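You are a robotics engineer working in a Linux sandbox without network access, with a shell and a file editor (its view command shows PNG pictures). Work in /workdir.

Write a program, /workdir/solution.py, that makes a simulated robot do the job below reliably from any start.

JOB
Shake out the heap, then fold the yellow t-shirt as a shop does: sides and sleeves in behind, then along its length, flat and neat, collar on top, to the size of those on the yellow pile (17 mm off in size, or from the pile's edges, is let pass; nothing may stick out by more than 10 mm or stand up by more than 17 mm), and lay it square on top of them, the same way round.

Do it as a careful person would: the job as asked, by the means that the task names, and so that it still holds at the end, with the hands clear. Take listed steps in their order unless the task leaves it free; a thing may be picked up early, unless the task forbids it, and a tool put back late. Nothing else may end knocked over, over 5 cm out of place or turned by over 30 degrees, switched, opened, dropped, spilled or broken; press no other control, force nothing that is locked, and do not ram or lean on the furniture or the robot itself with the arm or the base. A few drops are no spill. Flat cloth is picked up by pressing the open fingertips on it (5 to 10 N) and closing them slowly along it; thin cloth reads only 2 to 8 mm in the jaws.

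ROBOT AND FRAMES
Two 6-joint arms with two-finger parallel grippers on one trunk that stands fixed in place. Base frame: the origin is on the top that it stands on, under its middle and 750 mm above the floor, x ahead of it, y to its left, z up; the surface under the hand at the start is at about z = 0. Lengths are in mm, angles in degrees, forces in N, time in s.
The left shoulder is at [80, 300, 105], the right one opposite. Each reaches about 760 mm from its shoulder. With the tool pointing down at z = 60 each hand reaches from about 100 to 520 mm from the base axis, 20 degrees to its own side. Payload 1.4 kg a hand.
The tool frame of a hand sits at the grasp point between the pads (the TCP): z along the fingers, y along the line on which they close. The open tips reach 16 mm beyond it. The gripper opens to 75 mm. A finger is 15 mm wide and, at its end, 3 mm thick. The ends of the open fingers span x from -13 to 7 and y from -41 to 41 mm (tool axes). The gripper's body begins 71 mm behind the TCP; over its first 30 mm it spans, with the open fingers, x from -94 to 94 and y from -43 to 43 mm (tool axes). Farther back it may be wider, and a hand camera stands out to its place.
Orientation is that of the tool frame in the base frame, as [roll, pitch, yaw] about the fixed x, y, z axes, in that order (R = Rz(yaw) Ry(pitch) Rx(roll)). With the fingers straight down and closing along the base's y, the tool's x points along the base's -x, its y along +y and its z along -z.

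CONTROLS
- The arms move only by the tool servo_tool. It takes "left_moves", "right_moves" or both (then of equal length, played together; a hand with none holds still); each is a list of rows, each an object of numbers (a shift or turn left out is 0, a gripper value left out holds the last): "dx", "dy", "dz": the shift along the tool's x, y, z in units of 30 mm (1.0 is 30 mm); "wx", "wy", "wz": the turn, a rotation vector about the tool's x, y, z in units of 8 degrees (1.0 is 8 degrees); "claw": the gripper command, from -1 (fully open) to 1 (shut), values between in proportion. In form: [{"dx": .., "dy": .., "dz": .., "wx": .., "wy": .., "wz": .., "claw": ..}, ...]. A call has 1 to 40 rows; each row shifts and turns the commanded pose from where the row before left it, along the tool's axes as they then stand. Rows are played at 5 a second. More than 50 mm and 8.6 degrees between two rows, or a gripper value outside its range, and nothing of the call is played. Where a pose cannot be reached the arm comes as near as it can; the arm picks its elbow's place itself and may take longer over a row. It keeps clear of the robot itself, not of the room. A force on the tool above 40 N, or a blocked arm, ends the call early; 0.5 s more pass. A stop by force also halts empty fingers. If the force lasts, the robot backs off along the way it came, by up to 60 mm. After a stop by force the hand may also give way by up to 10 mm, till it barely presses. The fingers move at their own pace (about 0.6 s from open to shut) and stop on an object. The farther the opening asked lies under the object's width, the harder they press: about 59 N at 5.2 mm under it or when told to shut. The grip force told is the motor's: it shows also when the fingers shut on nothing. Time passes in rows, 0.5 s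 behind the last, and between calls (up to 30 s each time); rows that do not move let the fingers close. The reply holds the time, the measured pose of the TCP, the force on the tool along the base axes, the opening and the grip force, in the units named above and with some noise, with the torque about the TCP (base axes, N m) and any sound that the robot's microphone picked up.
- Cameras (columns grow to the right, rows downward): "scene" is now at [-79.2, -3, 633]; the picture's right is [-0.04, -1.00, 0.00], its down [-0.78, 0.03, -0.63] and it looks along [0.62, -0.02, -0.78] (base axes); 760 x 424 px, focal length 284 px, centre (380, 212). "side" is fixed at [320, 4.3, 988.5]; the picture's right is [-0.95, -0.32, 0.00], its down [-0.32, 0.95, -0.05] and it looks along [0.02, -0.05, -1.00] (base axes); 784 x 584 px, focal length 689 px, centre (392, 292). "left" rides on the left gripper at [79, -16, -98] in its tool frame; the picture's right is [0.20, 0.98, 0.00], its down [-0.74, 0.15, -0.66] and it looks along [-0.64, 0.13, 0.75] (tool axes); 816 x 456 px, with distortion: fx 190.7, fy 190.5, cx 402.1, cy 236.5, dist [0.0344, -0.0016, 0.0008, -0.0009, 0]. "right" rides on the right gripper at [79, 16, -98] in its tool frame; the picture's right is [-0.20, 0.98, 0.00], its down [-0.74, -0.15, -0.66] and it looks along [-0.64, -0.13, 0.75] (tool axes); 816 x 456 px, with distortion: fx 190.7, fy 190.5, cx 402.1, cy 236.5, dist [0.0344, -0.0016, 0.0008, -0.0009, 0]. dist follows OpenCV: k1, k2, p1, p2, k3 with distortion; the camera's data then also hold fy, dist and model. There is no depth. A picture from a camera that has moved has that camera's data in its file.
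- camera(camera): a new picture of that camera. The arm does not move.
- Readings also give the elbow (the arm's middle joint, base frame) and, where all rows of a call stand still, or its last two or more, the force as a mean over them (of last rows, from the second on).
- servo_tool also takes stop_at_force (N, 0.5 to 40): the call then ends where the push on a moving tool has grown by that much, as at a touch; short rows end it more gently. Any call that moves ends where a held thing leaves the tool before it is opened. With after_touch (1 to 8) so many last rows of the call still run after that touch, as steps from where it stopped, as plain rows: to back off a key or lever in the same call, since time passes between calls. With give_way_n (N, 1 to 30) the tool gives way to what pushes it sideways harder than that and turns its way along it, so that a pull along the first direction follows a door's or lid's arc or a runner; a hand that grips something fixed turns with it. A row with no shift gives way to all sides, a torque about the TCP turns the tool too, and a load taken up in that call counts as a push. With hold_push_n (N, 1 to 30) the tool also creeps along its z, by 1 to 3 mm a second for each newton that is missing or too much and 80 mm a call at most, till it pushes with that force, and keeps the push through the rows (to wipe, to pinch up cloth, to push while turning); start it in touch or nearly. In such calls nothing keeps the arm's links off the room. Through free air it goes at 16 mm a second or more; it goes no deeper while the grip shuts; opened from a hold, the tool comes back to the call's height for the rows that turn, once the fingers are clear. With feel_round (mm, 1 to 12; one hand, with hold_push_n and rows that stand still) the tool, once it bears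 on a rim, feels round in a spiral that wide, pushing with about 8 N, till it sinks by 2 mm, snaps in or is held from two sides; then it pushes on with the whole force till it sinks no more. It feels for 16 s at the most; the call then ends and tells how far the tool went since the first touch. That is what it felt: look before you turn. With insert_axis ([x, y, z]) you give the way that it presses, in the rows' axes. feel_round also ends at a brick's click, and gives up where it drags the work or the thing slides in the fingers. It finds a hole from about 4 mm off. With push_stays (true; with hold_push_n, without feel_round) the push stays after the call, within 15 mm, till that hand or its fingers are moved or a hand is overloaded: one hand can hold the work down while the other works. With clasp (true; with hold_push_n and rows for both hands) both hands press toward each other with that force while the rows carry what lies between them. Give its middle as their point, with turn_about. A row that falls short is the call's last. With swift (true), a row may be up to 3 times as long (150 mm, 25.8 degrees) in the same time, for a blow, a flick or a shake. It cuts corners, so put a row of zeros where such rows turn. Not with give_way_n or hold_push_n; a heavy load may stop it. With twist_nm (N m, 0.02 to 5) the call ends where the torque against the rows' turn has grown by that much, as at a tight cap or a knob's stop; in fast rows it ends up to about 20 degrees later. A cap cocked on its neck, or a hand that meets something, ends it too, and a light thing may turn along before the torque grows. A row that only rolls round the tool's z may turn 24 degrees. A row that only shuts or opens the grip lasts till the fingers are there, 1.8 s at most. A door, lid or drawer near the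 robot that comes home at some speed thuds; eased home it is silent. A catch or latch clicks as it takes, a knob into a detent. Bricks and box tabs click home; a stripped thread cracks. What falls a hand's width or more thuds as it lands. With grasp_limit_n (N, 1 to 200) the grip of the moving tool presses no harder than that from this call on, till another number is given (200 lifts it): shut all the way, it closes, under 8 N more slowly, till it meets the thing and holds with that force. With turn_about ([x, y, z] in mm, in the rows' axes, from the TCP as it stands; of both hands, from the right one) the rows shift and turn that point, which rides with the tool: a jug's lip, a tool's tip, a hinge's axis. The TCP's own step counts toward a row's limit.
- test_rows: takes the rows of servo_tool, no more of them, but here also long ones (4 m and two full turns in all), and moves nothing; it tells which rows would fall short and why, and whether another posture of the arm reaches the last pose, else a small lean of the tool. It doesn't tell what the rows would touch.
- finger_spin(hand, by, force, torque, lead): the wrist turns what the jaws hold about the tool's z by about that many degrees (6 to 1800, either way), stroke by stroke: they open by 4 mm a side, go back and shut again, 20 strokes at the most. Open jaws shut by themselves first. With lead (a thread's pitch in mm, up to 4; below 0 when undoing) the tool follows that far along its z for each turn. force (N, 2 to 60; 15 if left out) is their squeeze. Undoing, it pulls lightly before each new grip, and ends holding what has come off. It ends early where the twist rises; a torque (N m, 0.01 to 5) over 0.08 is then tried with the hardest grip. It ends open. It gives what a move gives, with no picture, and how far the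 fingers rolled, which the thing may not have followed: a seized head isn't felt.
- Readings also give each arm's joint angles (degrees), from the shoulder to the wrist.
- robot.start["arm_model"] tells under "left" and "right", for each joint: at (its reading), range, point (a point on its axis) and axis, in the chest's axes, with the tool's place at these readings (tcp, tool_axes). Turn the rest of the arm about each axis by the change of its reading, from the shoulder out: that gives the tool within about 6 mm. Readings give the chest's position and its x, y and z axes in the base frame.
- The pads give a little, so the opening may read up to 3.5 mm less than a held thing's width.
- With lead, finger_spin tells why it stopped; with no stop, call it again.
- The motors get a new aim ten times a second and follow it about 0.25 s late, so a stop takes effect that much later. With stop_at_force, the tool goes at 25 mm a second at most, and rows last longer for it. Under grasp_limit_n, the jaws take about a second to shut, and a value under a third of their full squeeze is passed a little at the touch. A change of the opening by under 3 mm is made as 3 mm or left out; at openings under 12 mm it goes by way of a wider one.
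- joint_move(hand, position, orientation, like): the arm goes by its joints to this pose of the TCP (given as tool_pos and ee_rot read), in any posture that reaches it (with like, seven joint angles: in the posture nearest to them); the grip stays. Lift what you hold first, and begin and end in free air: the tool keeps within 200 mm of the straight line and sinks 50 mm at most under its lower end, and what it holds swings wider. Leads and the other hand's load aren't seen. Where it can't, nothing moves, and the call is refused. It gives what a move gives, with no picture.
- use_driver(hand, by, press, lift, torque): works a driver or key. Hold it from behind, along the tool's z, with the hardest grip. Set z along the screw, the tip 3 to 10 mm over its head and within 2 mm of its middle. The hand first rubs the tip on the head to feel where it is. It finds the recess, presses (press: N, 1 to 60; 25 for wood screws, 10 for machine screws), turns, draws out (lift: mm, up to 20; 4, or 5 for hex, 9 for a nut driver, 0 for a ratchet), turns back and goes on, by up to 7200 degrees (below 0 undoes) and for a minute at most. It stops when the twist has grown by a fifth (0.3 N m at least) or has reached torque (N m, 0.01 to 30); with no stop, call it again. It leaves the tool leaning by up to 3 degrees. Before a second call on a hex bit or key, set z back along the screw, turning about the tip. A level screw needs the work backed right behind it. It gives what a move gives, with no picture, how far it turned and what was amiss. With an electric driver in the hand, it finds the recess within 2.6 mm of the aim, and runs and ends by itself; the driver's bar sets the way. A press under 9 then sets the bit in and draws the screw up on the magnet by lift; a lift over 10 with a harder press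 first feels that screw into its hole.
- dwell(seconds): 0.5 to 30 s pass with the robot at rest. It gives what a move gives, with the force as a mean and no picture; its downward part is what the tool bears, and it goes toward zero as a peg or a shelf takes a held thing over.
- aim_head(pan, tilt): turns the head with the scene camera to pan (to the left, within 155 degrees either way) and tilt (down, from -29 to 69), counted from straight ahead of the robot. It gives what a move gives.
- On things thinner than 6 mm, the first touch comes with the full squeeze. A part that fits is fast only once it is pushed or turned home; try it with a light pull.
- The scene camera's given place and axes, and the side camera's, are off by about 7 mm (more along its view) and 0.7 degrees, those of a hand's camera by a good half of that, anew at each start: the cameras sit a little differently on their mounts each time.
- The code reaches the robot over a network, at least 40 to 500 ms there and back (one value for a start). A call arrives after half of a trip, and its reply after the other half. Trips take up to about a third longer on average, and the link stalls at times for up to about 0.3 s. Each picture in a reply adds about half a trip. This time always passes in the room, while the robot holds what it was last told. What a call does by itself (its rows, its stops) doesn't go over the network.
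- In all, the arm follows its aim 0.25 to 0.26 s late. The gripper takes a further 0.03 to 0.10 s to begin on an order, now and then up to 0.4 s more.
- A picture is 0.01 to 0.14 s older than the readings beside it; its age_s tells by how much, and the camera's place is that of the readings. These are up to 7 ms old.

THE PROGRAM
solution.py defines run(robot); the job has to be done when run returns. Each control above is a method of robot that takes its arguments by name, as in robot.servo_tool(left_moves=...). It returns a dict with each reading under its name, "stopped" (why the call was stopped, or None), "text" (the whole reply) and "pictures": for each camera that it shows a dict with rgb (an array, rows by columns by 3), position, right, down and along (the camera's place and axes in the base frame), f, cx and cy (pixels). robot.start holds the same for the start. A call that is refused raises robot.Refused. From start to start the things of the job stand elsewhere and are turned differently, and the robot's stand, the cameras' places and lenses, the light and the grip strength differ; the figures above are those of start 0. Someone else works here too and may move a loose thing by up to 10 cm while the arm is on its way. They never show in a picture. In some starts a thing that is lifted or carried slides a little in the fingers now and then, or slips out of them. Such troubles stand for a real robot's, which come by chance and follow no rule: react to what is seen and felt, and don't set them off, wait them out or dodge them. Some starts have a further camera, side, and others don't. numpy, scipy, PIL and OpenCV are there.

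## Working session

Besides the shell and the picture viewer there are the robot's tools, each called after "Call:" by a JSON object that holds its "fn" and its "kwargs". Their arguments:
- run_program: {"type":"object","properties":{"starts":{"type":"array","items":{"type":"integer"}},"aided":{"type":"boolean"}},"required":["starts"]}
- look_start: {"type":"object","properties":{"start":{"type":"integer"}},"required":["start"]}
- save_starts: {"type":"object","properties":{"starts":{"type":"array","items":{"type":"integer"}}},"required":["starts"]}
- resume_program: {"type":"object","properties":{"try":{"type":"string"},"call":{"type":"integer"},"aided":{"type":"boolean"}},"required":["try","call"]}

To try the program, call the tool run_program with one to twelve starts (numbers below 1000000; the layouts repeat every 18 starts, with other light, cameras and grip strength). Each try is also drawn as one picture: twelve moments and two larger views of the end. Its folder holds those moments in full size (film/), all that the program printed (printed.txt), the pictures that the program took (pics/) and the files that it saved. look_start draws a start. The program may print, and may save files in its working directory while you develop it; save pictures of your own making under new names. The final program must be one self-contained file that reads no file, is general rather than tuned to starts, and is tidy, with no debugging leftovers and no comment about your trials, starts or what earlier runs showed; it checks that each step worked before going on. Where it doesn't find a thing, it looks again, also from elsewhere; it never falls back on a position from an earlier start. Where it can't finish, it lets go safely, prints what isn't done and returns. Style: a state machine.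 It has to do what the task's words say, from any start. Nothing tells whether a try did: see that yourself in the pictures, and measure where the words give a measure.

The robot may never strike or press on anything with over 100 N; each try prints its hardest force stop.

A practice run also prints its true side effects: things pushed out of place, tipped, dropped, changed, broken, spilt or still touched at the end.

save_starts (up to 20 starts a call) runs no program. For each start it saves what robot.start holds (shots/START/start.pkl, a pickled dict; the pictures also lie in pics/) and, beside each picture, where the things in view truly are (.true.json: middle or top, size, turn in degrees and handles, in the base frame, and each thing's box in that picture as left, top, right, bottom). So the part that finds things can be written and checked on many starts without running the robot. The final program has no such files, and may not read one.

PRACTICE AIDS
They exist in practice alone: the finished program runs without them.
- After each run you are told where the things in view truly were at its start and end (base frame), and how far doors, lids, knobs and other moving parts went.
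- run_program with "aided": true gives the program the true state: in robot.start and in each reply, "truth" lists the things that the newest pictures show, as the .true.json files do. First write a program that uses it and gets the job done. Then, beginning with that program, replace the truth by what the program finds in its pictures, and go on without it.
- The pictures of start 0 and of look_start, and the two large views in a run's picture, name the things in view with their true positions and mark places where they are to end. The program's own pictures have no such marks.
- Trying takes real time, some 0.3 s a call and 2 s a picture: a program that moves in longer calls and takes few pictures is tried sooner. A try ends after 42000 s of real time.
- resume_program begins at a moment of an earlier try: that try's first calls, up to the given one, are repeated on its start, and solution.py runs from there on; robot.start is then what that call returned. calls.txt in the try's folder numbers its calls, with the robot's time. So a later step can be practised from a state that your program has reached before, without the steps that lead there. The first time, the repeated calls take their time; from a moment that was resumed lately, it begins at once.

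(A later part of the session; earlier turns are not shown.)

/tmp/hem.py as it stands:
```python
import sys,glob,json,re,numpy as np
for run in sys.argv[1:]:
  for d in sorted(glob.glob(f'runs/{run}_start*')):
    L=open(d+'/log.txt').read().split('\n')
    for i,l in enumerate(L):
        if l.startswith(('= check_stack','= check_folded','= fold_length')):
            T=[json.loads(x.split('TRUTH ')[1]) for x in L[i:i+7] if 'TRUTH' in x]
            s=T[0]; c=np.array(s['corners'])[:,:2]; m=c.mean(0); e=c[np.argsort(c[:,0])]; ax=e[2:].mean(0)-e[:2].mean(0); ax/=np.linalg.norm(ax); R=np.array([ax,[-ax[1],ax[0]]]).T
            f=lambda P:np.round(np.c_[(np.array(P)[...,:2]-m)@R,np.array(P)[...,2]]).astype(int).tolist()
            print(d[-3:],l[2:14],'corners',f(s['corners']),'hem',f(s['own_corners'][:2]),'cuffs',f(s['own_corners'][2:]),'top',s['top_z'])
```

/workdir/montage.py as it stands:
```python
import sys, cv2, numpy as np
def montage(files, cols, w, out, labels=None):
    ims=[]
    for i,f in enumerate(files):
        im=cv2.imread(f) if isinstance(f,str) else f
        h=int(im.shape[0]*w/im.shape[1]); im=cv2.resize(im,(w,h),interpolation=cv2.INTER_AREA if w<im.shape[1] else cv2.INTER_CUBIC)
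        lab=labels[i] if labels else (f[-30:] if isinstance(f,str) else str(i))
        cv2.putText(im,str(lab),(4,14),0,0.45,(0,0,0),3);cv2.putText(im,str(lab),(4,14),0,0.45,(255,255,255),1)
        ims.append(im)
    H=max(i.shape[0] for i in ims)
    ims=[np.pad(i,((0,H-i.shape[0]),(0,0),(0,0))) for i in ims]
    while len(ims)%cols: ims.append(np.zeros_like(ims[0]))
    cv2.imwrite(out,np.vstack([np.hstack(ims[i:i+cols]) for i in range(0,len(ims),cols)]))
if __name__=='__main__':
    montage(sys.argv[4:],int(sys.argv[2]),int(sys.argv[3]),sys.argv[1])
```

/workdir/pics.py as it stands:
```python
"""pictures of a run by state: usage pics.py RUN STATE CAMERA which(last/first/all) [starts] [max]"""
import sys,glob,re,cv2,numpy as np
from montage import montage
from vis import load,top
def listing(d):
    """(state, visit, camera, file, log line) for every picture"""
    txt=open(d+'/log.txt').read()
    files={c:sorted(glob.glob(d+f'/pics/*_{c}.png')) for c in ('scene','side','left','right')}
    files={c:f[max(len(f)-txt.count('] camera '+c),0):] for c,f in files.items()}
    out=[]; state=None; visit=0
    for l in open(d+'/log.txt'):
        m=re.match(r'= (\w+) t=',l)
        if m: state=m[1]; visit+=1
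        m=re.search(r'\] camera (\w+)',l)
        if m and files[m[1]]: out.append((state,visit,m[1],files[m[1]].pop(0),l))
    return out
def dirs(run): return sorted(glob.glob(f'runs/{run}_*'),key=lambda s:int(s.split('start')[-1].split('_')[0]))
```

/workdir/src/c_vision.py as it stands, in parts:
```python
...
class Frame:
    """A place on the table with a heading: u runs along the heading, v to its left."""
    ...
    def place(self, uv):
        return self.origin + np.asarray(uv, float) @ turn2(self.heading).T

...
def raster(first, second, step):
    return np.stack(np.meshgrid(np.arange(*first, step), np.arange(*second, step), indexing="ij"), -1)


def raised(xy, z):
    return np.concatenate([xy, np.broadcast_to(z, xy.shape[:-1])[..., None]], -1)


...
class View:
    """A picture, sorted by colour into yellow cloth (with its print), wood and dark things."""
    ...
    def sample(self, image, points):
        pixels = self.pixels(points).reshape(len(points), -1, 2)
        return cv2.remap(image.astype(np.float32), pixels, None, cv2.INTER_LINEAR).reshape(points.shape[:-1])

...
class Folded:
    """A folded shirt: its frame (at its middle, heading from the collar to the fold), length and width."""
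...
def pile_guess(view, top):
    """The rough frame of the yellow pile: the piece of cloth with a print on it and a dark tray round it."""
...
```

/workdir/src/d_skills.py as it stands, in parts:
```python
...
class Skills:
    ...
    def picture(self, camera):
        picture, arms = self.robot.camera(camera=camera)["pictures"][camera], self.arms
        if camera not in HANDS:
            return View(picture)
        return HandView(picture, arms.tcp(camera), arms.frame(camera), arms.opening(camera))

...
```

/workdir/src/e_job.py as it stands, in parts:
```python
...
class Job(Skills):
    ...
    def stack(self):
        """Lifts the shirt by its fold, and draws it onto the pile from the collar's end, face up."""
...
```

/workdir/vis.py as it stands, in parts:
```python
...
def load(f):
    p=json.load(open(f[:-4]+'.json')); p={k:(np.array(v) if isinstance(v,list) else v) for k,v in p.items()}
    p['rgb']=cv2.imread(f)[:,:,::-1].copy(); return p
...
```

```bash
cd /workdir; python /tmp/un.py 072 | cut -c1-700; for s in runs/072_*; do echo $s; grep -h "^=   \(side\|strip\|bundle\|stacked\|cuff\|spread\|laid\|truly\|top\|retry\|tray\)\|TROUBLE\|CRASH" $s/log.txt | cut -c1-170; done
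```

```text
253 
    grab@11 H194 H426 S(h238 t0 d235 w294 o0) LAY HEM142(h146 t0 d363 w294 o36 P) SPREAD 
    FOLD@136 
    grab@260 H118 H240 H489 S(h253 t20 d152 w252 o82) T
254 
    grab@25 H358 H344 H385 H415 S(h212 t-40 d166 w240 o6) T283 S(h179 t36 d167 w192 o162) T253 S(h199 t24 d137 w228 o138) T255 S(h181 t30 d160 w234 o122) T260 S(h220 t18 d133 w222 o158) T214 S(h181 t20 d146 w252 o114) T261 S(h213 t20 d131 w210 o151) T240 S(h177 t12 d92 w306 o39) U H
256 
    grab@28 H357 H460 S(h242 t26 d219 w330 o78 P) T326 S(h220 t-6 d230 w276 o5) LAY HEM145(h149 t10 d375 w246 o101 P) SPREAD 
    FOLD@187 
    grab@511
257 
    grab@26 H368 H365 H410 S(h218 t36 d198 w306 o58 P) T292 S(h194 t4 d279 w288 o-6) LAY HEM141(h145 t34 d375 w192 o78 P) SPREAD 
    FOLD@199 
    grab@495
259 
    grab@9 H387 H460 S(h241 t26 d200 w246 o111 P) T301 S(h198 t-10 d261 w276 o5) LAY HEM174 S(h259 t40 d187 w360 o24) T310 S(h194 t28 d125 w240 o145) T250 S(h178 t32 d222 w222 o124) T311 S(h220 t2 d267 w246 o24) LAY HEM122 S(h132 t34 d336 w204 o36 P) T398 S(h220 t28 d182 w228 o30 P) T217 S(h139 t12 d252 w228 o31) LAY HEM127(h140 t10 d396 w144 o127) TURN HEM134(h140 t-2 d399 w240 o63) SPREAD HEM140(h144 t-12 d392 w222 o54) TURN HEM135(h140 t-34 d366 w186 o61 P) SPREAD 
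    FOLD@519
262 
    grab@41 H338 H448 S(h219 t30 d185 w234 o93) T245 S(h170 t22 d113 w294 o98) U H446 S(h240 t18 d173 w240 o129) T282 S(h175 t40 d269 w216 o71 P) T302 S(h239 t16 d135 w336 o55) T243 S(h194 t-10 d270 w246 o120) T320 S(h241 t24 d158 w336 o25) T296 S(h180 t32 d116 w300 o101) T279 S(h233 t32 d172 w348 o1) T
263 
    grab@28 H344 H429 S(h234 t32 d173 w282 o49) T278 S(h157 t40 d123 w192 o102) U H407 S(h218 t28 d151 w264 o64) T242 S(h178 t-2 d254 w222 o4) T304 S(h221 t-6 d218 w252 o115 P) T272 S(h199 t-4 d256 w264 o9) LAY HEM142(h146 t-10 d364 w252 o87 P) SPREAD 
    FOLD@332
264 
    grab@25 H372 H480 S(h142 t-40 d120 w228 o106) T227 S(h200 t24 d140 w276 o43) T195 S(h140 t-22 d383 w228 o12) LAY HEM103 S(h121 t18 d412 w210 o44 P) T444 S(h238 t36 d170 w294 o-1) T240 S(h160 t0 d298 w198 o21) T284 S(h222 t-6 d160 w222 o161) T252 S(h181 t-40 d257 w192 o102 P) T334 S(h241 t-32 d160 w360 o-9) T274 S(h183 t-14 d238 w342 o36) T
265 
    grab@11 H260 H442 S(h223 t-36 d208 w222 o139 P) T322 S(h221 t-2 d264 w282 o3) LAY HEM141(h145 t4 d373 w228 o98 P) SPREAD 
    FOLD@168
266 
    grab@25 H194 H374 H502 S(h219 t38 d144 w312 o82) T249 S(h137 t-4 d223 w294 o60 P) T250 S(h202 t-6 d139 w258 o127) T221 S(h203 t-8 d263 w324 o11) LAY HEM149(h153 t-10 d372 w306 o48 P) SPREAD 
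    FOLD@256 HEM108 S(h118 t-30 d311 w252 o54 P) T351 S(h222 t-20 d215 w228 o98 P) T274 S(h180 t24 d205 w258 o11) T223 S(h172 t8 d251 w204 o28 P) T
268 
    grab@9 H250 H524 S(h193 t-16 d258 w234 o75 P) T304 S(h200 t4 d221 w252 o10) LAY HEM135(h140 t-14 d383 w276 o91 P) SPREAD 
    FOLD@157
269 
    grab@25 H391 H419 S(h235 t38 d161 w294 o41) T264 S(h142 t-8 d332 w270 o10 P) LAY HEM137(h141 t-30 d347 w246 o31) TURN HEM128(h140 t-10 d376 w300 o-1 P) SPREAD 
    FOLD@218 
    grab@552
runs/072_start253
=   spread [394, 157, 248, 180, -1] [145, -3]
=   cuff [328, 245]
=   side 1.0 [93, 91, 92, 93, 91, 91, 92, 93, 91, 89, 87]
=   side 1.0 [90, 88, 89, 90, 91, 89, 89, 90, 88, 86, 87]
=   cuff [352, -173]
=   side -1.0 [100, 101, 101, 102, 103, 103, 104, 101, 99, 100, 98]
=   side -1.0 [0, 0, 88, 91, 89, 88, 87, 88, 84, 83, 0]
=   strip [416, 93, -1] [139, -5] [[91, -90], [93, -94], [95, -94], [93, -91]]
=   bundle [209, 203, 183] [395, -17] misfit [-14, 19] bulge 2
= TROUBLE Spoilt the folded shirt is not neat or not of the pile's size | line []
runs/072_start254
=   tray [2, 6] 4 twist 0
runs/072_start256
=   tray [7, -1] 2 twist 0
=   spread [444, 160, 190, 178, 2] [131, -8]
=   cuff [366, 189]
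=   side 1.0 [96, 97, 97, 97, 98, 98, 98, 99, 99, 99, 100]
=   side 1.0 [94, 94, 94, 94, 95, 95, 95, 96, 93, 93, 93]
=   side 1.0 [93, 94, 91, 91, 92, 89, 89, 86, 87, 87, 84]
=   side 1.0 [90, 91, 91, 89, 89, 86, 86, 86, 84, 84, 84]
=   cuff [360, -169]
=   retry the fingers hold too little
=   cuff [348, -169]
=   side -1.0 [102, 101, 104, 105, 106, 107, 105, 106, 107, 108, 109]
=   side -1.0 [93, 93, 92, 93, 91, 92, 93, 93, 91, 92, 92]
=   side -1.0 [87, 85, 86, 84, 85, 83, 83, 84, 82, 83, 80]
=   strip [429, 83, 1] [131, -8] [[73, -79], [84, -85], [91, -84], [100, -75]]
=   bundle [212, 177, 186] [401, 2] misfit [-11, -7] bulge 4
=   tray [-2, -1] -1 twist -2
=   laid top 99.0 corners [[-91,74,51],[-74,-99,54],[84,76,60],[90,-86,54]] neck [-88,-2] centre [20,-8] pile [385.0,-234.0] 87.0
=   top top 86.0 corners [[-84,79,51],[-74,-98,54],[119,77,80],[109,-94,73]] neck [-84,2] centre [26,-9] pile [385.0,-234.0] 87.0
=   top top 77.0 corners [[-87,80,54],[-74,-100,53],[125,77,60],[117,-92,70]] neck [-86,0] centre [27,-9] pile [385.0,-234.0] 87.0
=   stacked bare [218, 177] print [4, 2] over [[17, -12], [-6, 10]] bulge 4
=   truly top 77.0 corners [[-87,80,54],[-74,-100,53],[125,77,60],[117,-92,70]] neck [-86,0] centre [27,-9] pile [385.0,-234.0] 87.0
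= TROUBLE Spoilt the shirt does not lie square on the pile | line []
=   tray [6, -7] 1 twist -1
runs/072_start257
=   tray [-5, 2] 6 twist 0
=   spread [382, 161, 238, 200, 1] [132, 7]
=   cuff [326, 235]
=   side 1.0 [91, 91, 92, 92, 93, 93, 93, 95, 92, 89, 0]
=   side 1.0 [90, 91, 92, 92, 90, 90, 91, 91, 89, 86, 0]
=   side 1.0 [90, 91, 92, 89, 90, 90, 91, 91, 89, 82, 0]
=   side 1.0 [90, 89, 88, 89, 87, 87, 88, 91, 89, 86, 0]
=   cuff [338, -195]
=   side -1.0 [0, 0, 12, 96, 97, 94, 92, 92, 89, 82, 0]
=   side -1.0 [0, 0, 0, 60, 93, 91, 86, 85, 82, 72, 0]
=   strip [390, 88, -3] [131, 16] [[79, -83], [89, -89], [95, -91], [99, -84]]
=   bundle [206, 187, 174] [392, 13] misfit [-17, 3] bulge 4
=   tray [-1, -2] -4 twist -5
=   laid top 92.0 corners [[-106,79,39],[-102,-75,50],[76,82,52],[80,-99,61]] neck [-103,23] centre [5,-4] pile [403.0,-231.0] 88.0
=   top top 82.0 corners [[-82,101,48],[-104,-74,49],[105,85,64],[99,-99,64]] neck [-104,25] centre [7,-4] pile [403.0,-231.0] 88.0
=   top top 78.0 corners [[-84,103,46],[-99,-83,48],[105,87,60],[95,-104,55]] neck [-105,25] centre [6,-4] pile [403.0,-231.0] 88.0
=   stacked bare [218, 178] print [-21, 7] over [[4, -1], [15, 11]] bulge 8
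=   truly top 78.0 corners [[-84,103,46],[-99,-83,48],[105,87,60],[95,-104,55]] neck [-105,25] centre [6,-4] pile [403.0,-231.0] 88.0
= TROUBLE Spoilt the shirt does not lie square on the pile | line []
=   tray [8, 2] 1 twist -2
runs/072_start259
=   spread [420, 143, 170, 162, 5] [113, 15]
=   spread [404, 148, 166, 176, 2] [121, 16]
=   cuff [342, 163]
=   retry the fingers hold too little
=   cuff [322, 169]
=   side 1.0 [89, 89, 92, 92, 93, 93, 94, 92, 94, 95, 0]
=   side 1.0 [89, 89, 92, 92, 93, 91, 94, 89, 92, 97, 94]
=   side 1.0 [86, 87, 88, 88, 88, 89, 87, 84, 90, 90, 84]
=   cuff [334, -171]
=   retry the fingers hold too little
=   cuff [320, -165]
=   side -1.0 [0, 38, 45, 99, 97, 95, 19, 17, 0, 0, 0]
=   side -1.0 [0, 20, 21, 13, 90, 87, 4, 2, 0, 0, 0]
=   strip [408, 89, 3] [123, 8] [[80, -88], [89, -89], [92, -88], [92, -85]]
=   bundle [203, 184, 189] [374, 18] misfit [-20, 0] bulge 5
=   tray [-17, -12] 4 twist 0
=   laid top 95.0 corners [[-89,79,57],[-80,-84,63],[79,77,60],[93,-83,53]] neck [-86,-30] centre [13,-10] pile [393.0,-247.0] 92.0
=   top top 86.0 corners [[-92,73,62],[-81,-83,63],[95,88,61],[122,-73,66]] neck [-88,-30] centre [16,-11] pile [393.0,-247.0] 92.0
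=   top top 80.0 corners [[-93,73,60],[-74,-94,55],[101,86,55],[124,-74,59]] neck [-92,-32] centre [16,-12] pile [393.0,-247.0] 92.0
runs/072_start262
=   tray [-3, 26] 4 twist 0
=   tray [-2, -1] 2 twist -3
runs/072_start263
=   tray [7, 3] 3 twist 0
=   spread [445, 159, 222, 238, 6] [126, -17]
=   cuff [342, 203]
=   side 1.0 [89, 89, 89, 86, 85, 85, 85, 84, 84, 84, 81]
=   cuff [316, -231]
=   side -1.0 [0, 0, 92, 94, 95, 97, 95, 97, 97, 97, 96]
=   side -1.0 [0, 0, 33, 48, 87, 88, 87, 86, 87, 85, 83]
=   strip [434, 84, 4] [122, -16] [[79, -85], [85, -85], [87, -84], [92, -79]]
=   bundle [206, 168, 186] [382, 2] misfit [-17, -16] bulge 3
=   tray [-4, -6] 0 twist -2
=   laid top 91.0 corners [[-123,61,49],[-100,-87,53],[78,77,56],[91,-82,62]] neck [-108,7] centre [8,-5] pile [392.0,-239.0] 89.0
=   top top 84.0 corners [[-124,60,47],[-98,-88,53],[105,77,58],[110,-78,62]] neck [-109,6] centre [11,-5] pile [392.0,-239.0] 89.0
=   top top 76.0 corners [[-109,75,50],[-98,-91,54],[109,76,50],[111,-86,62]] neck [-108,6] centre [12,-6] pile [392.0,-239.0] 89.0
=   stacked bare [223, 180] print [-18, 4] over [[6, 1], [-6, 12]] bulge 3
=   truly top 76.0 corners [[-109,75,50],[-98,-91,54],[109,76,50],[111,-86,62]] neck [-108,6] centre [12,-6] pile [392.0,-239.0] 89.0
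=   tray [-12, 5] 3 twist -2
runs/072_start264
=   tray [-1, 3] 0 twist 0
runs/072_start265
=   spread [439, 155, 204, 180, 0] [141, 5]
=   cuff [346, 203]
=   retry the fingers hold too little
=   cuff [326, 215]
=   side 1.0 [95, 96, 96, 97, 98, 98, 96, 97, 97, 95, 95]
=   side 1.0 [86, 86, 84, 85, 82, 83, 83, 84, 81, 82, 79]
=   cuff [358, -167]
=   side -1.0 [104, 105, 109, 110, 111, 114, 115, 116, 116, 115, 109]
=   side -1.0 [101, 99, 103, 100, 101, 101, 102, 103, 103, 102, 99]
=   side -1.0 [89, 87, 87, 88, 88, 85, 86, 83, 83, 79, 72]
=   strip [430, 84, -1] [132, 10] [[73, -81], [86, -85], [89, -93], [86, -91]]
=   retry the fingers hold too little
=   strip [428, 84, -1] [129, 10] [[73, -81], [86, -85], [89, -92], [89, -92]]
=   bundle [214, 178, 179] [392, 5] misfit [-9, -6] bulge 2
=   tray [2, -5] 1 twist 0
=   laid top 90.0 corners [[-101,75,55],[-93,-94,58],[84,86,73],[88,-85,60]] neck [-98,4] centre [8,-3] pile [391.0,-213.0] 89.0
=   top top 80.0 corners [[-95,81,53],[-92,-95,58],[100,92,65],[105,-92,63]] neck [-97,3] centre [11,-3] pile [391.0,-213.0] 89.0
=   top top 76.0 corners [[-96,82,53],[-87,-102,52],[105,90,56],[108,-91,60]] neck [-99,3] centre [10,-3] pile [391.0,-213.0] 89.0
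=   stacked bare [218, 177] print [-12, 2] over [[4, -4], [-5, 12]] bulge 2
=   truly top 76.0 corners [[-96,82,53],[-87,-102,52],[105,90,56],[108,-91,60]] neck [-99,3] centre [10,-3] pile [391.0,-213.0] 89.0
=   tray [12, -3] -3 twist -1
runs/072_start266
=   tray [-10, -4] 8 twist 0
=   spread [439, 161, 230, 206, 17] [150, -96]
=   cuff [270, 211]
=   side 1.0 [90, 92, 96, 99, 100, 101, 100, 99, 98, 95, 90]
=   side 1.0 [84, 82, 82, 80, 84, 82, 86, 87, 84, 85, 82]
= TROUBLE Trouble a move was stopped | line ['move', 'play']
runs/072_start268
=   spread [414, 152, 200, 226, 4] [124, 11]
=   cuff [286, 195]
=   side 1.0 [89, 89, 89, 89, 89, 92, 90, 90, 90, 88, 73]
=   cuff [290, -223]
=   side -1.0 [43, 60, 74, 88, 89, 87, 86, 84, 83, 81, 65]
=   strip [412, 85, 5] [117, 2] [[83, -86], [86, -85], [85, -85], [83, -86]]
=   bundle [202, 170, 186] [371, 25] misfit [-21, -14] bulge 2
=   tray [-35, -18] 8 twist 0
=   tray [-5, 0] 0 twist -6
=   laid top 91.0 corners [[-90,78,54],[-84,-91,62],[83,89,61],[91,-82,53]] neck [-92,-13] centre [15,3] pile [414.0,-231.0] 89.0
=   top top 84.0 corners [[-92,78,55],[-87,-91,61],[107,87,64],[110,-83,69]] neck [-92,-13] centre [18,3] pile [414.0,-231.0] 89.0
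=   top top 78.0 corners [[-95,76,55],[-87,-92,56],[110,86,67],[117,-83,59]] neck [-96,-13] centre [18,4] pile [414.0,-231.0] 89.0
=   stacked bare [230, 187] print [-5, -1] over [[7, -7], [8, 7]] bulge 3
=   truly top 78.0 corners [[-95,76,55],[-87,-92,56],[110,86,67],[117,-83,59]] neck [-96,-13] centre [18,4] pile [414.0,-231.0] 89.0
=   tray [13, 29] 3 twist -6
=   tray [-2, 8] -92 twist -9
=   tray [-41, 52] 20 twist 10
=   tray [-20, 4] 8 twist -6
= TROUBLE Trouble the tray does not get to its place | line ['bring_tray']
= TROUBLE Trouble the tray's rim is not where it was seen | line ['bring_tray', 'slide_tray', 'sight_rim']
= TROUBLE Trouble the tray's rim is not where it was seen | line ['bring_tray', 'slide_tray', 'sight_rim']
runs/072_start269
=   tray [-4, 0] 4 twist 0
=   spread [408, 145, 162, 188, 6] [133, -2]
=   cuff [370, 165]
=   side 1.0 [0, 0, 0, 41, 50, 59, 100, 98, 97, 97, 95]
=   side 1.0 [0, 0, 0, 0, 52, 63, 83, 89, 86, 83, 80]
=   cuff [308, -185]
=   side -1.0 [110, 112, 111, 110, 109, 110, 111, 108, 104, 100, 0]
=   side -1.0 [0, 0, 0, 41, 96, 96, 95, 93, 87, 87, 0]
=   side -1.0 [0, 0, 0, 44, 57, 85, 86, 85, 81, 79, 71]
=   strip [412, 93, 3] [126, 3] [[80, -83], [94, -97], [104, -91], [106, -72]]
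=   retry the fingers hold too little
=   strip [409, 93, 4] [128, -1] [[82, -78], [95, -97], [101, -94], [106, -78]]
=   retry the fingers hold too little
=   strip [407, 93, 4] [127, -1] [[80, -74], [94, -98], [101, -95], [105, -79]]
=   bundle [228, 192, 188] [378, 22] misfit [5, 8] bulge 6
=   tray [7, -1] -2 twist -3
=   laid top 92.0 corners [[-114,78,48],[-106,-103,48],[83,76,64],[82,-108,75]] neck [-132,-14] centre [2,-14] pile [396.0,-208.0] 86.0
=   top top 82.0 corners [[-110,81,49],[-108,-103,42],[104,77,67],[94,-116,67]] neck [-130,-12] centre [4,-16] pile [396.0,-208.0] 86.0
=   top top 75.0 corners [[-111,82,48],[-106,-104,34],[108,78,59],[97,-115,59]] neck [-132,-10] centre [4,-16] pile [396.0,-208.0] 86.0
=   stacked bare [227, 184] print [-30, -13] over [[4, 15], [1, 32]] bulge 4
=   truly top 75.0 corners [[-111,82,48],[-106,-104,34],[108,78,59],[97,-115,59]] neck [-132,-10] centre [4,-16] pile [396.0,-208.0] 86.0
= TROUBLE Spoilt the shirt does not lie square on the pile | line []
=   tray [4, 0] 0 twist -1
```

```bash
cd /workdir && python /tmp/cs2.py 072; python /tmp/hem.py 072
```

```text
253 fold_length  corners [[-202, 90, 6], [-200, -90, 3], [191, -84, 2], [211, 84, -2]] hem [[-202, -48, 21], [-197, 34, 24]] cuffs [[114, -21, 17], [141, -37, 13]] top 41.0
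253 check_folded corners [[-92, 98, 20], [-102, -98, 5], [99, -90, 8], [96, 90, 5]] hem [[89, -46, 7], [109, 24, 3]] cuffs [[-1, -21, 15], [26, -37, 12]] top 33.0
256 fold_length  corners [[-205, 74, 8], [-203, -74, 9], [194, -81, 7], [214, 81, 6]] hem [[-200, -3, 21], [-194, 11, 14]] cuffs [[147, -6, 18], [137, -45, 6]] top 43.0
256 check_folded corners [[-101, 87, 11], [-101, -87, 12], [106, -73, 20], [95, 73, 4]] hem [[111, -27, 2], [82, -15, 4]] cuffs [[33, -18, 6], [21, -53, 5]] top 37.0
256 check_stack  corners [[-106, 90, 54], [-95, -90, 53], [96, -84, 70], [106, 84, 60]] hem [[-106, -44, 50], [-76, 38, 54]] cuffs [[-47, -4, 59], [-44, -49, 67]] top 77.0
257 fold_length  corners [[-191, 79, 10], [-197, -79, 12], [190, -85, -3], [198, 85, -14]] hem [[-197, -22, 17], [-188, 11, 18]] cuffs [[124, -26, 12], [117, -17, 25]] top 48.0
257 check_folded corners [[-101, -95, 16], [93, -75, 11], [100, 75, 8], [-92, 95, 20]] hem [[94, -18, 5], [103, 19, 2]] cuffs [[-3, -16, 11], [-6, -9, 23]] top 37.0
257 check_stack  corners [[-95, -93, 48], [100, -95, 55], [92, 95, 60], [-97, 93, 46]] hem [[-86, -67, 51], [-92, 29, 54]] cuffs [[-30, -29, 62], [-26, -7, 57]] top 78.0
259 fold_length  corners [[-187, 76, 16], [-196, -76, 8], [186, -84, -5], [197, 84, 15]] hem [[-195, -58, 15], [-184, 26, 5]] cuffs [[145, 33, 20], [153, -62, 25]] top 39.0
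259 check_folded corners [[-89, 90, 10], [-88, -90, 24], [96, -93, 14], [82, 93, 13]] hem [[100, -72, 7], [105, 19, 7]] cuffs [[26, 40, 14], [40, -55, 19]] top 38.0
259 check_stack  corners [[-101, 84, 60], [-96, -84, 55], [104, -81, 59], [94, 81, 55]] hem [[-62, -100, 33], [-89, 20, 47]] cuffs [[-57, 30, 55], [-49, -60, 58]] top 80.0
263 fold_length  corners [[-215, 80, 2], [-203, -80, 13], [199, -74, 8], [219, 74, 2]] hem [[-203, -17, 25], [-208, 32, 22]] cuffs [[85, 15, 11], [118, 48, 22]] top 37.0
263 check_folded corners [[-110, 85, 11], [-90, -85, 13], [92, -77, 6], [108, 77, 6]] hem [[105, -15, 7], [94, 15, 4]] cuffs [[-24, 10, 10], [15, 43, 16]] top 37.0
263 check_stack  corners [[-111, 83, 50], [-102, -83, 54], [107, -81, 62], [107, 81, 50]] hem [[-75, -68, 50], [-85, 50, 50]] cuffs [[3, 11, 64], [-37, 45, 61]] top 76.0
265 fold_length  corners [[-206, 76, 11], [-202, -76, 7], [198, -80, 8], [210, 80, 8]] hem [[-200, -15, 19], [-197, 15, 23]] cuffs [[127, 45, 30], [145, -38, 5]] top 38.0
265 check_folded corners [[-105, 92, 15], [-102, -92, 18], [100, -70, 3], [107, 70, 15]] hem [[96, -2, 2], [109, 16, 2]] cuffs [[16, 36, 9], [23, -40, 5]] top 35.0
265 check_stack  corners [[-100, 92, 53], [-99, -92, 52], [96, -90, 60], [102, 90, 56]] hem [[-98, -23, 50], [-99, 53, 51]] cuffs [[-43, 36, 58], [-51, -20, 67]] top 76.0
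268 fold_length  corners [[-208, 88, 9], [-205, -88, 12], [207, -83, 7], [206, 83, 9]] hem [[-203, -32, 13], [-198, 33, 26]] cuffs [[95, 31, 22], [96, 20, 43]] top 47.0
268 check_folded corners [[-104, 87, 21], [-103, -87, 14], [107, -75, 5], [100, 75, 15]] hem [[110, -40, 2], [97, 25, 3]] cuffs [[-27, 28, 15], [-2, 33, 22]] top 35.0
268 check_stack  corners [[-103, 84, 55], [-102, -84, 56], [103, -85, 59], [102, 85, 67]] hem [[-86, -59, 53], [-71, 69, 59]] cuffs [[-12, 42, 61], [-6, 47, 55]] top 78.0
269 fold_length  corners [[-203, 77, 8], [-206, -77, 13], [197, -73, 1], [212, 73, 8]] hem [[-185, -30, 12], [-180, 48, 6]] cuffs [[147, 0, 18], [110, 20, 30]] top 50.0
269 check_folded corners [[-89, 96, 14], [-114, -96, 24], [105, -79, 2], [98, 79, 11]] hem [[42, -9, 9], [75, 36, 14]] cuffs [[35, 1, 11], [6, 20, 14]] top 40.0
269 check_stack  corners [[-99, -93, 34], [104, -97, 59], [107, 97, 59], [-112, 93, 48]] hem [[-53, -82, 46], [-48, 79, 52]] cuffs [[-65, 26, 56], [-54, -11, 48]] top 75.0
```

View /workdir/v/a.png

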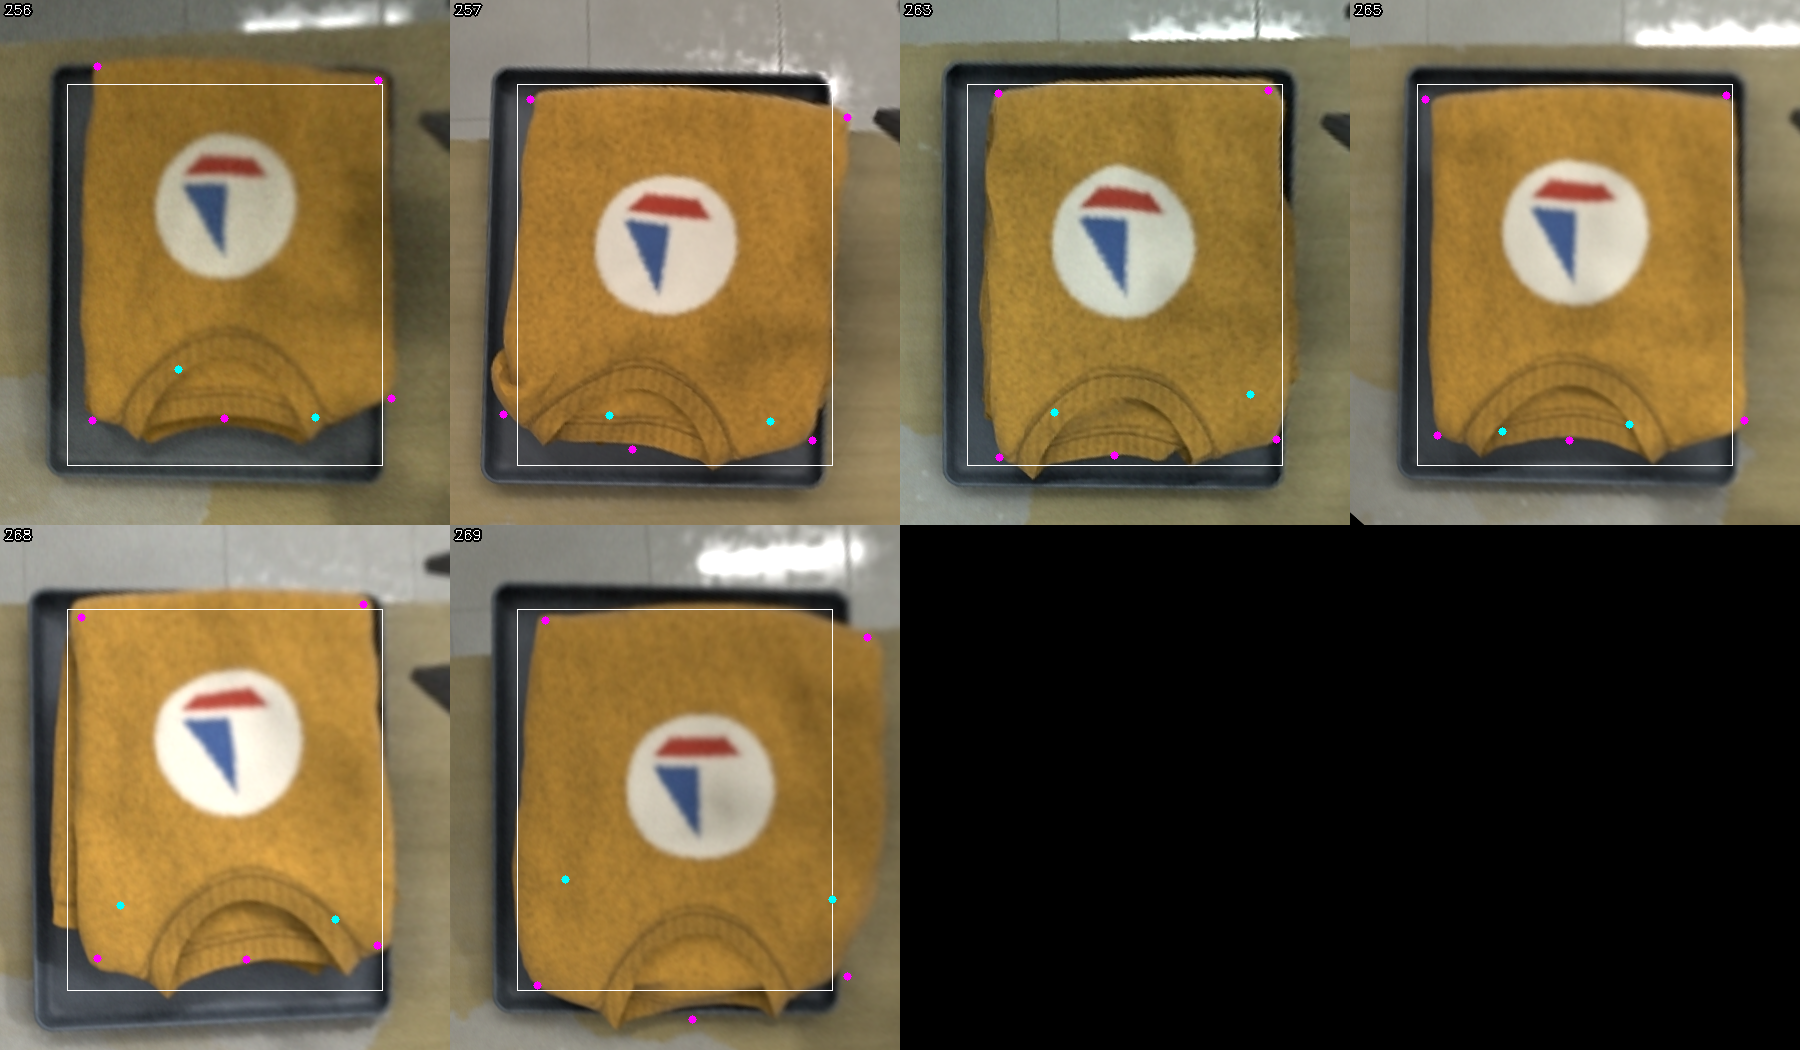

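```bash
cd /workdir && python /tmp/neck.py 072 | cut -c1-220; cat > /tmp/laid.py <<'E'
import sys; sys.path.insert(0,'/workdir')
from pics import *
for _f in sorted(glob.glob('/workdir/src/[a-c]_*.py')): exec(open(_f).read())
ims=[];lab=[]
for d in dirs(sys.argv[1]):
    A=listing(d); f=lambda st,c:[e for e in A if e[0]==st and e[2]==c]
    if not f('flatten_stack','scene'): continue
    vb=View(load(f('sight_pile','scene')[0][3])); fr=Folded(vb,pile_guess(vb,PILE_TOP),(PILE_TOP-6,RIM_TOP)).frame
    for v in (vb,View(load(f('stack','scene')[-1][3]))):
        g=raster((-170,150),(-150,150),0.9)[::-1,::-1]
        px=lambda uv:(int((150-uv[1])/.9),int((150-uv[0])/.9))
        P=raised(fr.place(g),PILE_TOP+8); im=np.clip(np.stack([v.sample(v.picture['rgb'][...,k],P) for k in (2,1,0)],-1)*1.25,0,255).astype(np.uint8).copy()
        cv2.rectangle(im,px((114.5,94.5)),px((-114.5,-94.5)),(255,255,255),1)
        ims.append(im); lab.append(d[-3:])
montage(ims,6,320,'v/a.png',lab)
E
python /tmp/laid.py 072
```

```text
256 far [[117, -92], [125, 77]] ['felt right [-5, -3] -3', 'felt left [-2, 1] -2', 'fold end [-102, 68]', 'fold end [-103, -72]']
     neck [-105, 5] 77   hands [('l', [75, 68], 88, '[201,-10,-185]', '7.3'), ('r', [80, -68], 83, '[205,0,-189]', '7.6')]     neck [-88, -2] 47     neck [-88, -2] 47     neck [-84, 2] 47     neck [-86, 0] 47     neck [-
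257 far [[105, 87], [-84, 103]] ['felt right [5, -13] -5', 'felt left [5, -10] 7', 'fold end [-96, 69]', 'fold end [-101, -70]']
     neck [-126, 24] 64   hands [('l', [68, 62], 95, '[201,-12,-187]', '7.7'), ('r', [69, -77], 80, '[203,-9,-190]', '7.6')]     neck [-103, 23] 49     neck [-103, 23] 49     neck [-104, 25] 49     neck [-105, 25] 48    
259 far [[124, -74], [101, 86]] ['felt right [13, -20] -6', 'felt right [14, -20] -6', 'felt left [8, -22] 7', 'felt left [4, -18] 10', 'fold end [-98, 65]', 'fold end [-102, -68]']
     neck [-95, -30] 79   hands [('l', [57, 63], 100, '[201,12,-186]', '7.1'), ('r', [78, -71], 82, '[206,17,-186]', '7.6')]     neck [-86, -30] 47     neck [-86, -30] 47     neck [-88, -30] 47     neck [-92, -32] 47    
263 far [[111, -86], [109, 76]] ['felt right [2, -7] -1', 'felt left [4, 13] -12', 'fold end [-102, 62]', 'fold end [-102, -61]']
     neck [-119, 17] 57   hands [('l', [75, 74], 74, '[203,-3,-189]', '7.3'), ('r', [76, -63], 83, '[205,2,-191]', '7.3')]     neck [-108, 7] 47     neck [-108, 7] 47     neck [-109, 6] 48     neck [-108, 6] 47     neck 
265 far [[108, -91], [105, 90]] ['felt right [-2, 6] -4', 'felt left [-10, -1] 6', 'fold end [-108, 65]', 'fold end [-102, -68]']
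     neck [-128, 4] 66   hands [('l', [68, 50], 96, '[204,-7,-185]', '8.3'), ('r', [77, -66], 81, '[204,7,-189]', '7.2')]     neck [-98, 4] 47     neck [-98, 4] 47     neck [-97, 3] 47     neck [-99, 3] 47     neck [-99,
268 far [[117, -83], [110, 86]] ['felt right [19, -24] -4', 'felt right [22, -26] -5', 'felt left [21, -14] -1', 'felt left [21, -14] 1', 'fold end [-103, 61]', 'fold end [-98, -60]']
     neck [-128, -8] 68   hands [('l', [68, 61], 90, '[203,-3,-186]', '7.3'), ('r', [71, -73], 82, '[204,0,-188]', '7.4')]     neck [-92, -13] 47     neck [-92, -13] 47     neck [-92, -13] 47     neck [-96, -13] 47     n
269 far [[108, 78], [-111, 82]] ['felt right [-2, 5] -3', 'felt left [-1, 9] -6', 'fold end [-105, 72]', 'fold end [-112, -76]']
     neck [-120, -8] 42   hands [('l', [75, 65], 84, '[200,-21,-185]', '5.0'), ('r', [75, -66], 83, '[201,1,-189]', '5.5')]     neck [-132, -14] 31     neck [-132, -14] 31     neck [-130, -12] 29     neck [-132, -10] 26 
```

View /workdir/v/a.png

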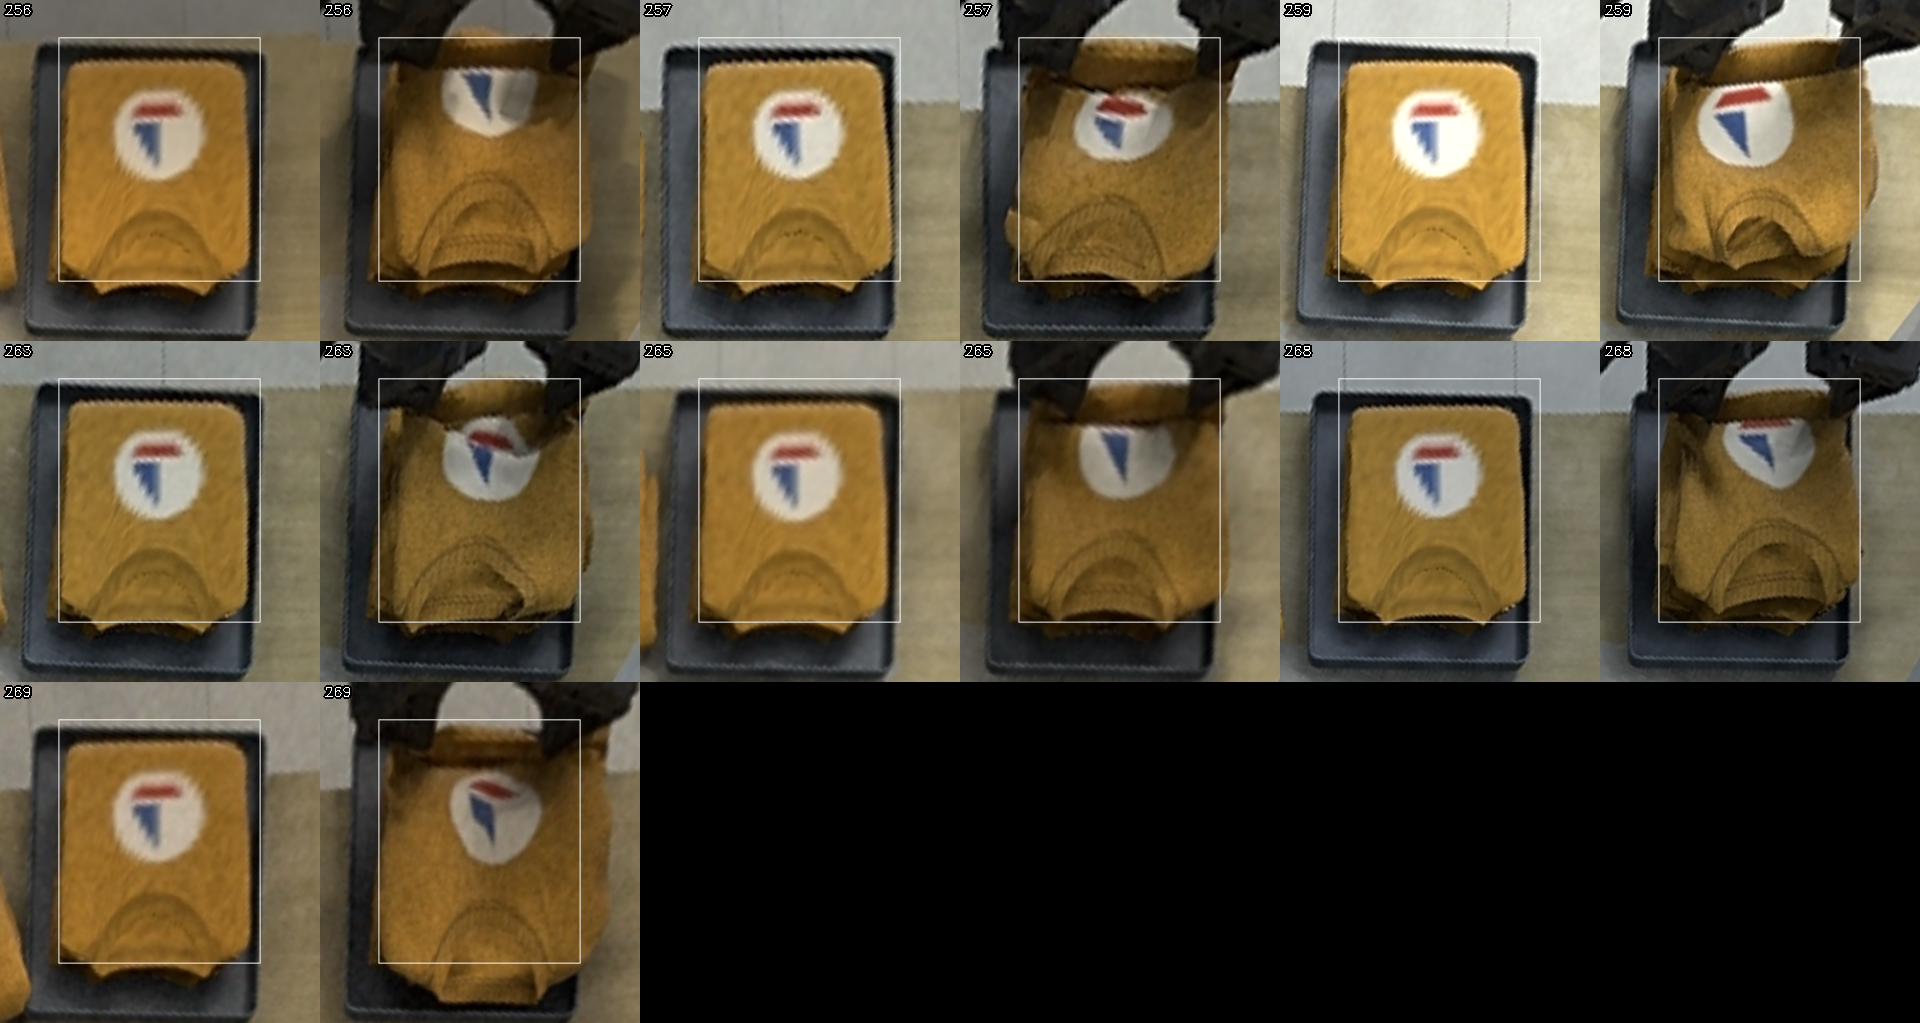

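```bash
cd /workdir && cat > /tmp/sides.py <<'E'
import sys; sys.path.insert(0,'/workdir')
from pics import *
for _f in sorted(glob.glob('/workdir/src/[a-c]_*.py')): exec(open(_f).read())
ims=[];lab=[]
def tile(f,fr):
    v=View(load(f)); g=raster((-40,480),(-260,260),1.3)[::-1,::-1]
    px=lambda uv:(int((260-uv[1])/1.3),int((480-uv[0])/1.3))
    P=raised(fr.place(g),8); im=np.clip(np.stack([v.sample(v.picture['rgb'][...,k],P) for k in (2,1,0)],-1)*1.25,0,255).astype(np.uint8).copy()
    for s in (1,-1): cv2.line(im,px((0,78*s)),px((420,90*s)),(255,255,255),1)
    return im
for d in dirs(sys.argv[1]):
    if d[-3:] not in sys.argv[2].split(','): continue
    A=listing(d); f=lambda st,c:[e for e in A if e[0]==st and e[2]==c]
    txt=open(d+'/log.txt').read(); m=re.findall(r'spread (\[.*?\]) (\[.*?\])\n= fold_side',txt)[0]; fr=Frame(eval(m[1]),eval(m[0])[-1])
    S=f('fold_side','scene'); vs=sorted({e[1] for e in S})[:2]
    fs=[S[0][3],[e for e in S if e[1]==vs[0]][-1][3],[e for e in S if e[1]==vs[1]][0][3],[e for e in S if e[1]==vs[1]][-1][3],f('fold_length','scene')[0][3]]
    ims+=[tile(x,fr) for x in fs]; lab+=[d[-3:]]*5
montage(ims,5,390,'v/a.png',lab)
E
python /tmp/sides.py 072 253,256,257,263
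```

```text
(no output)
```

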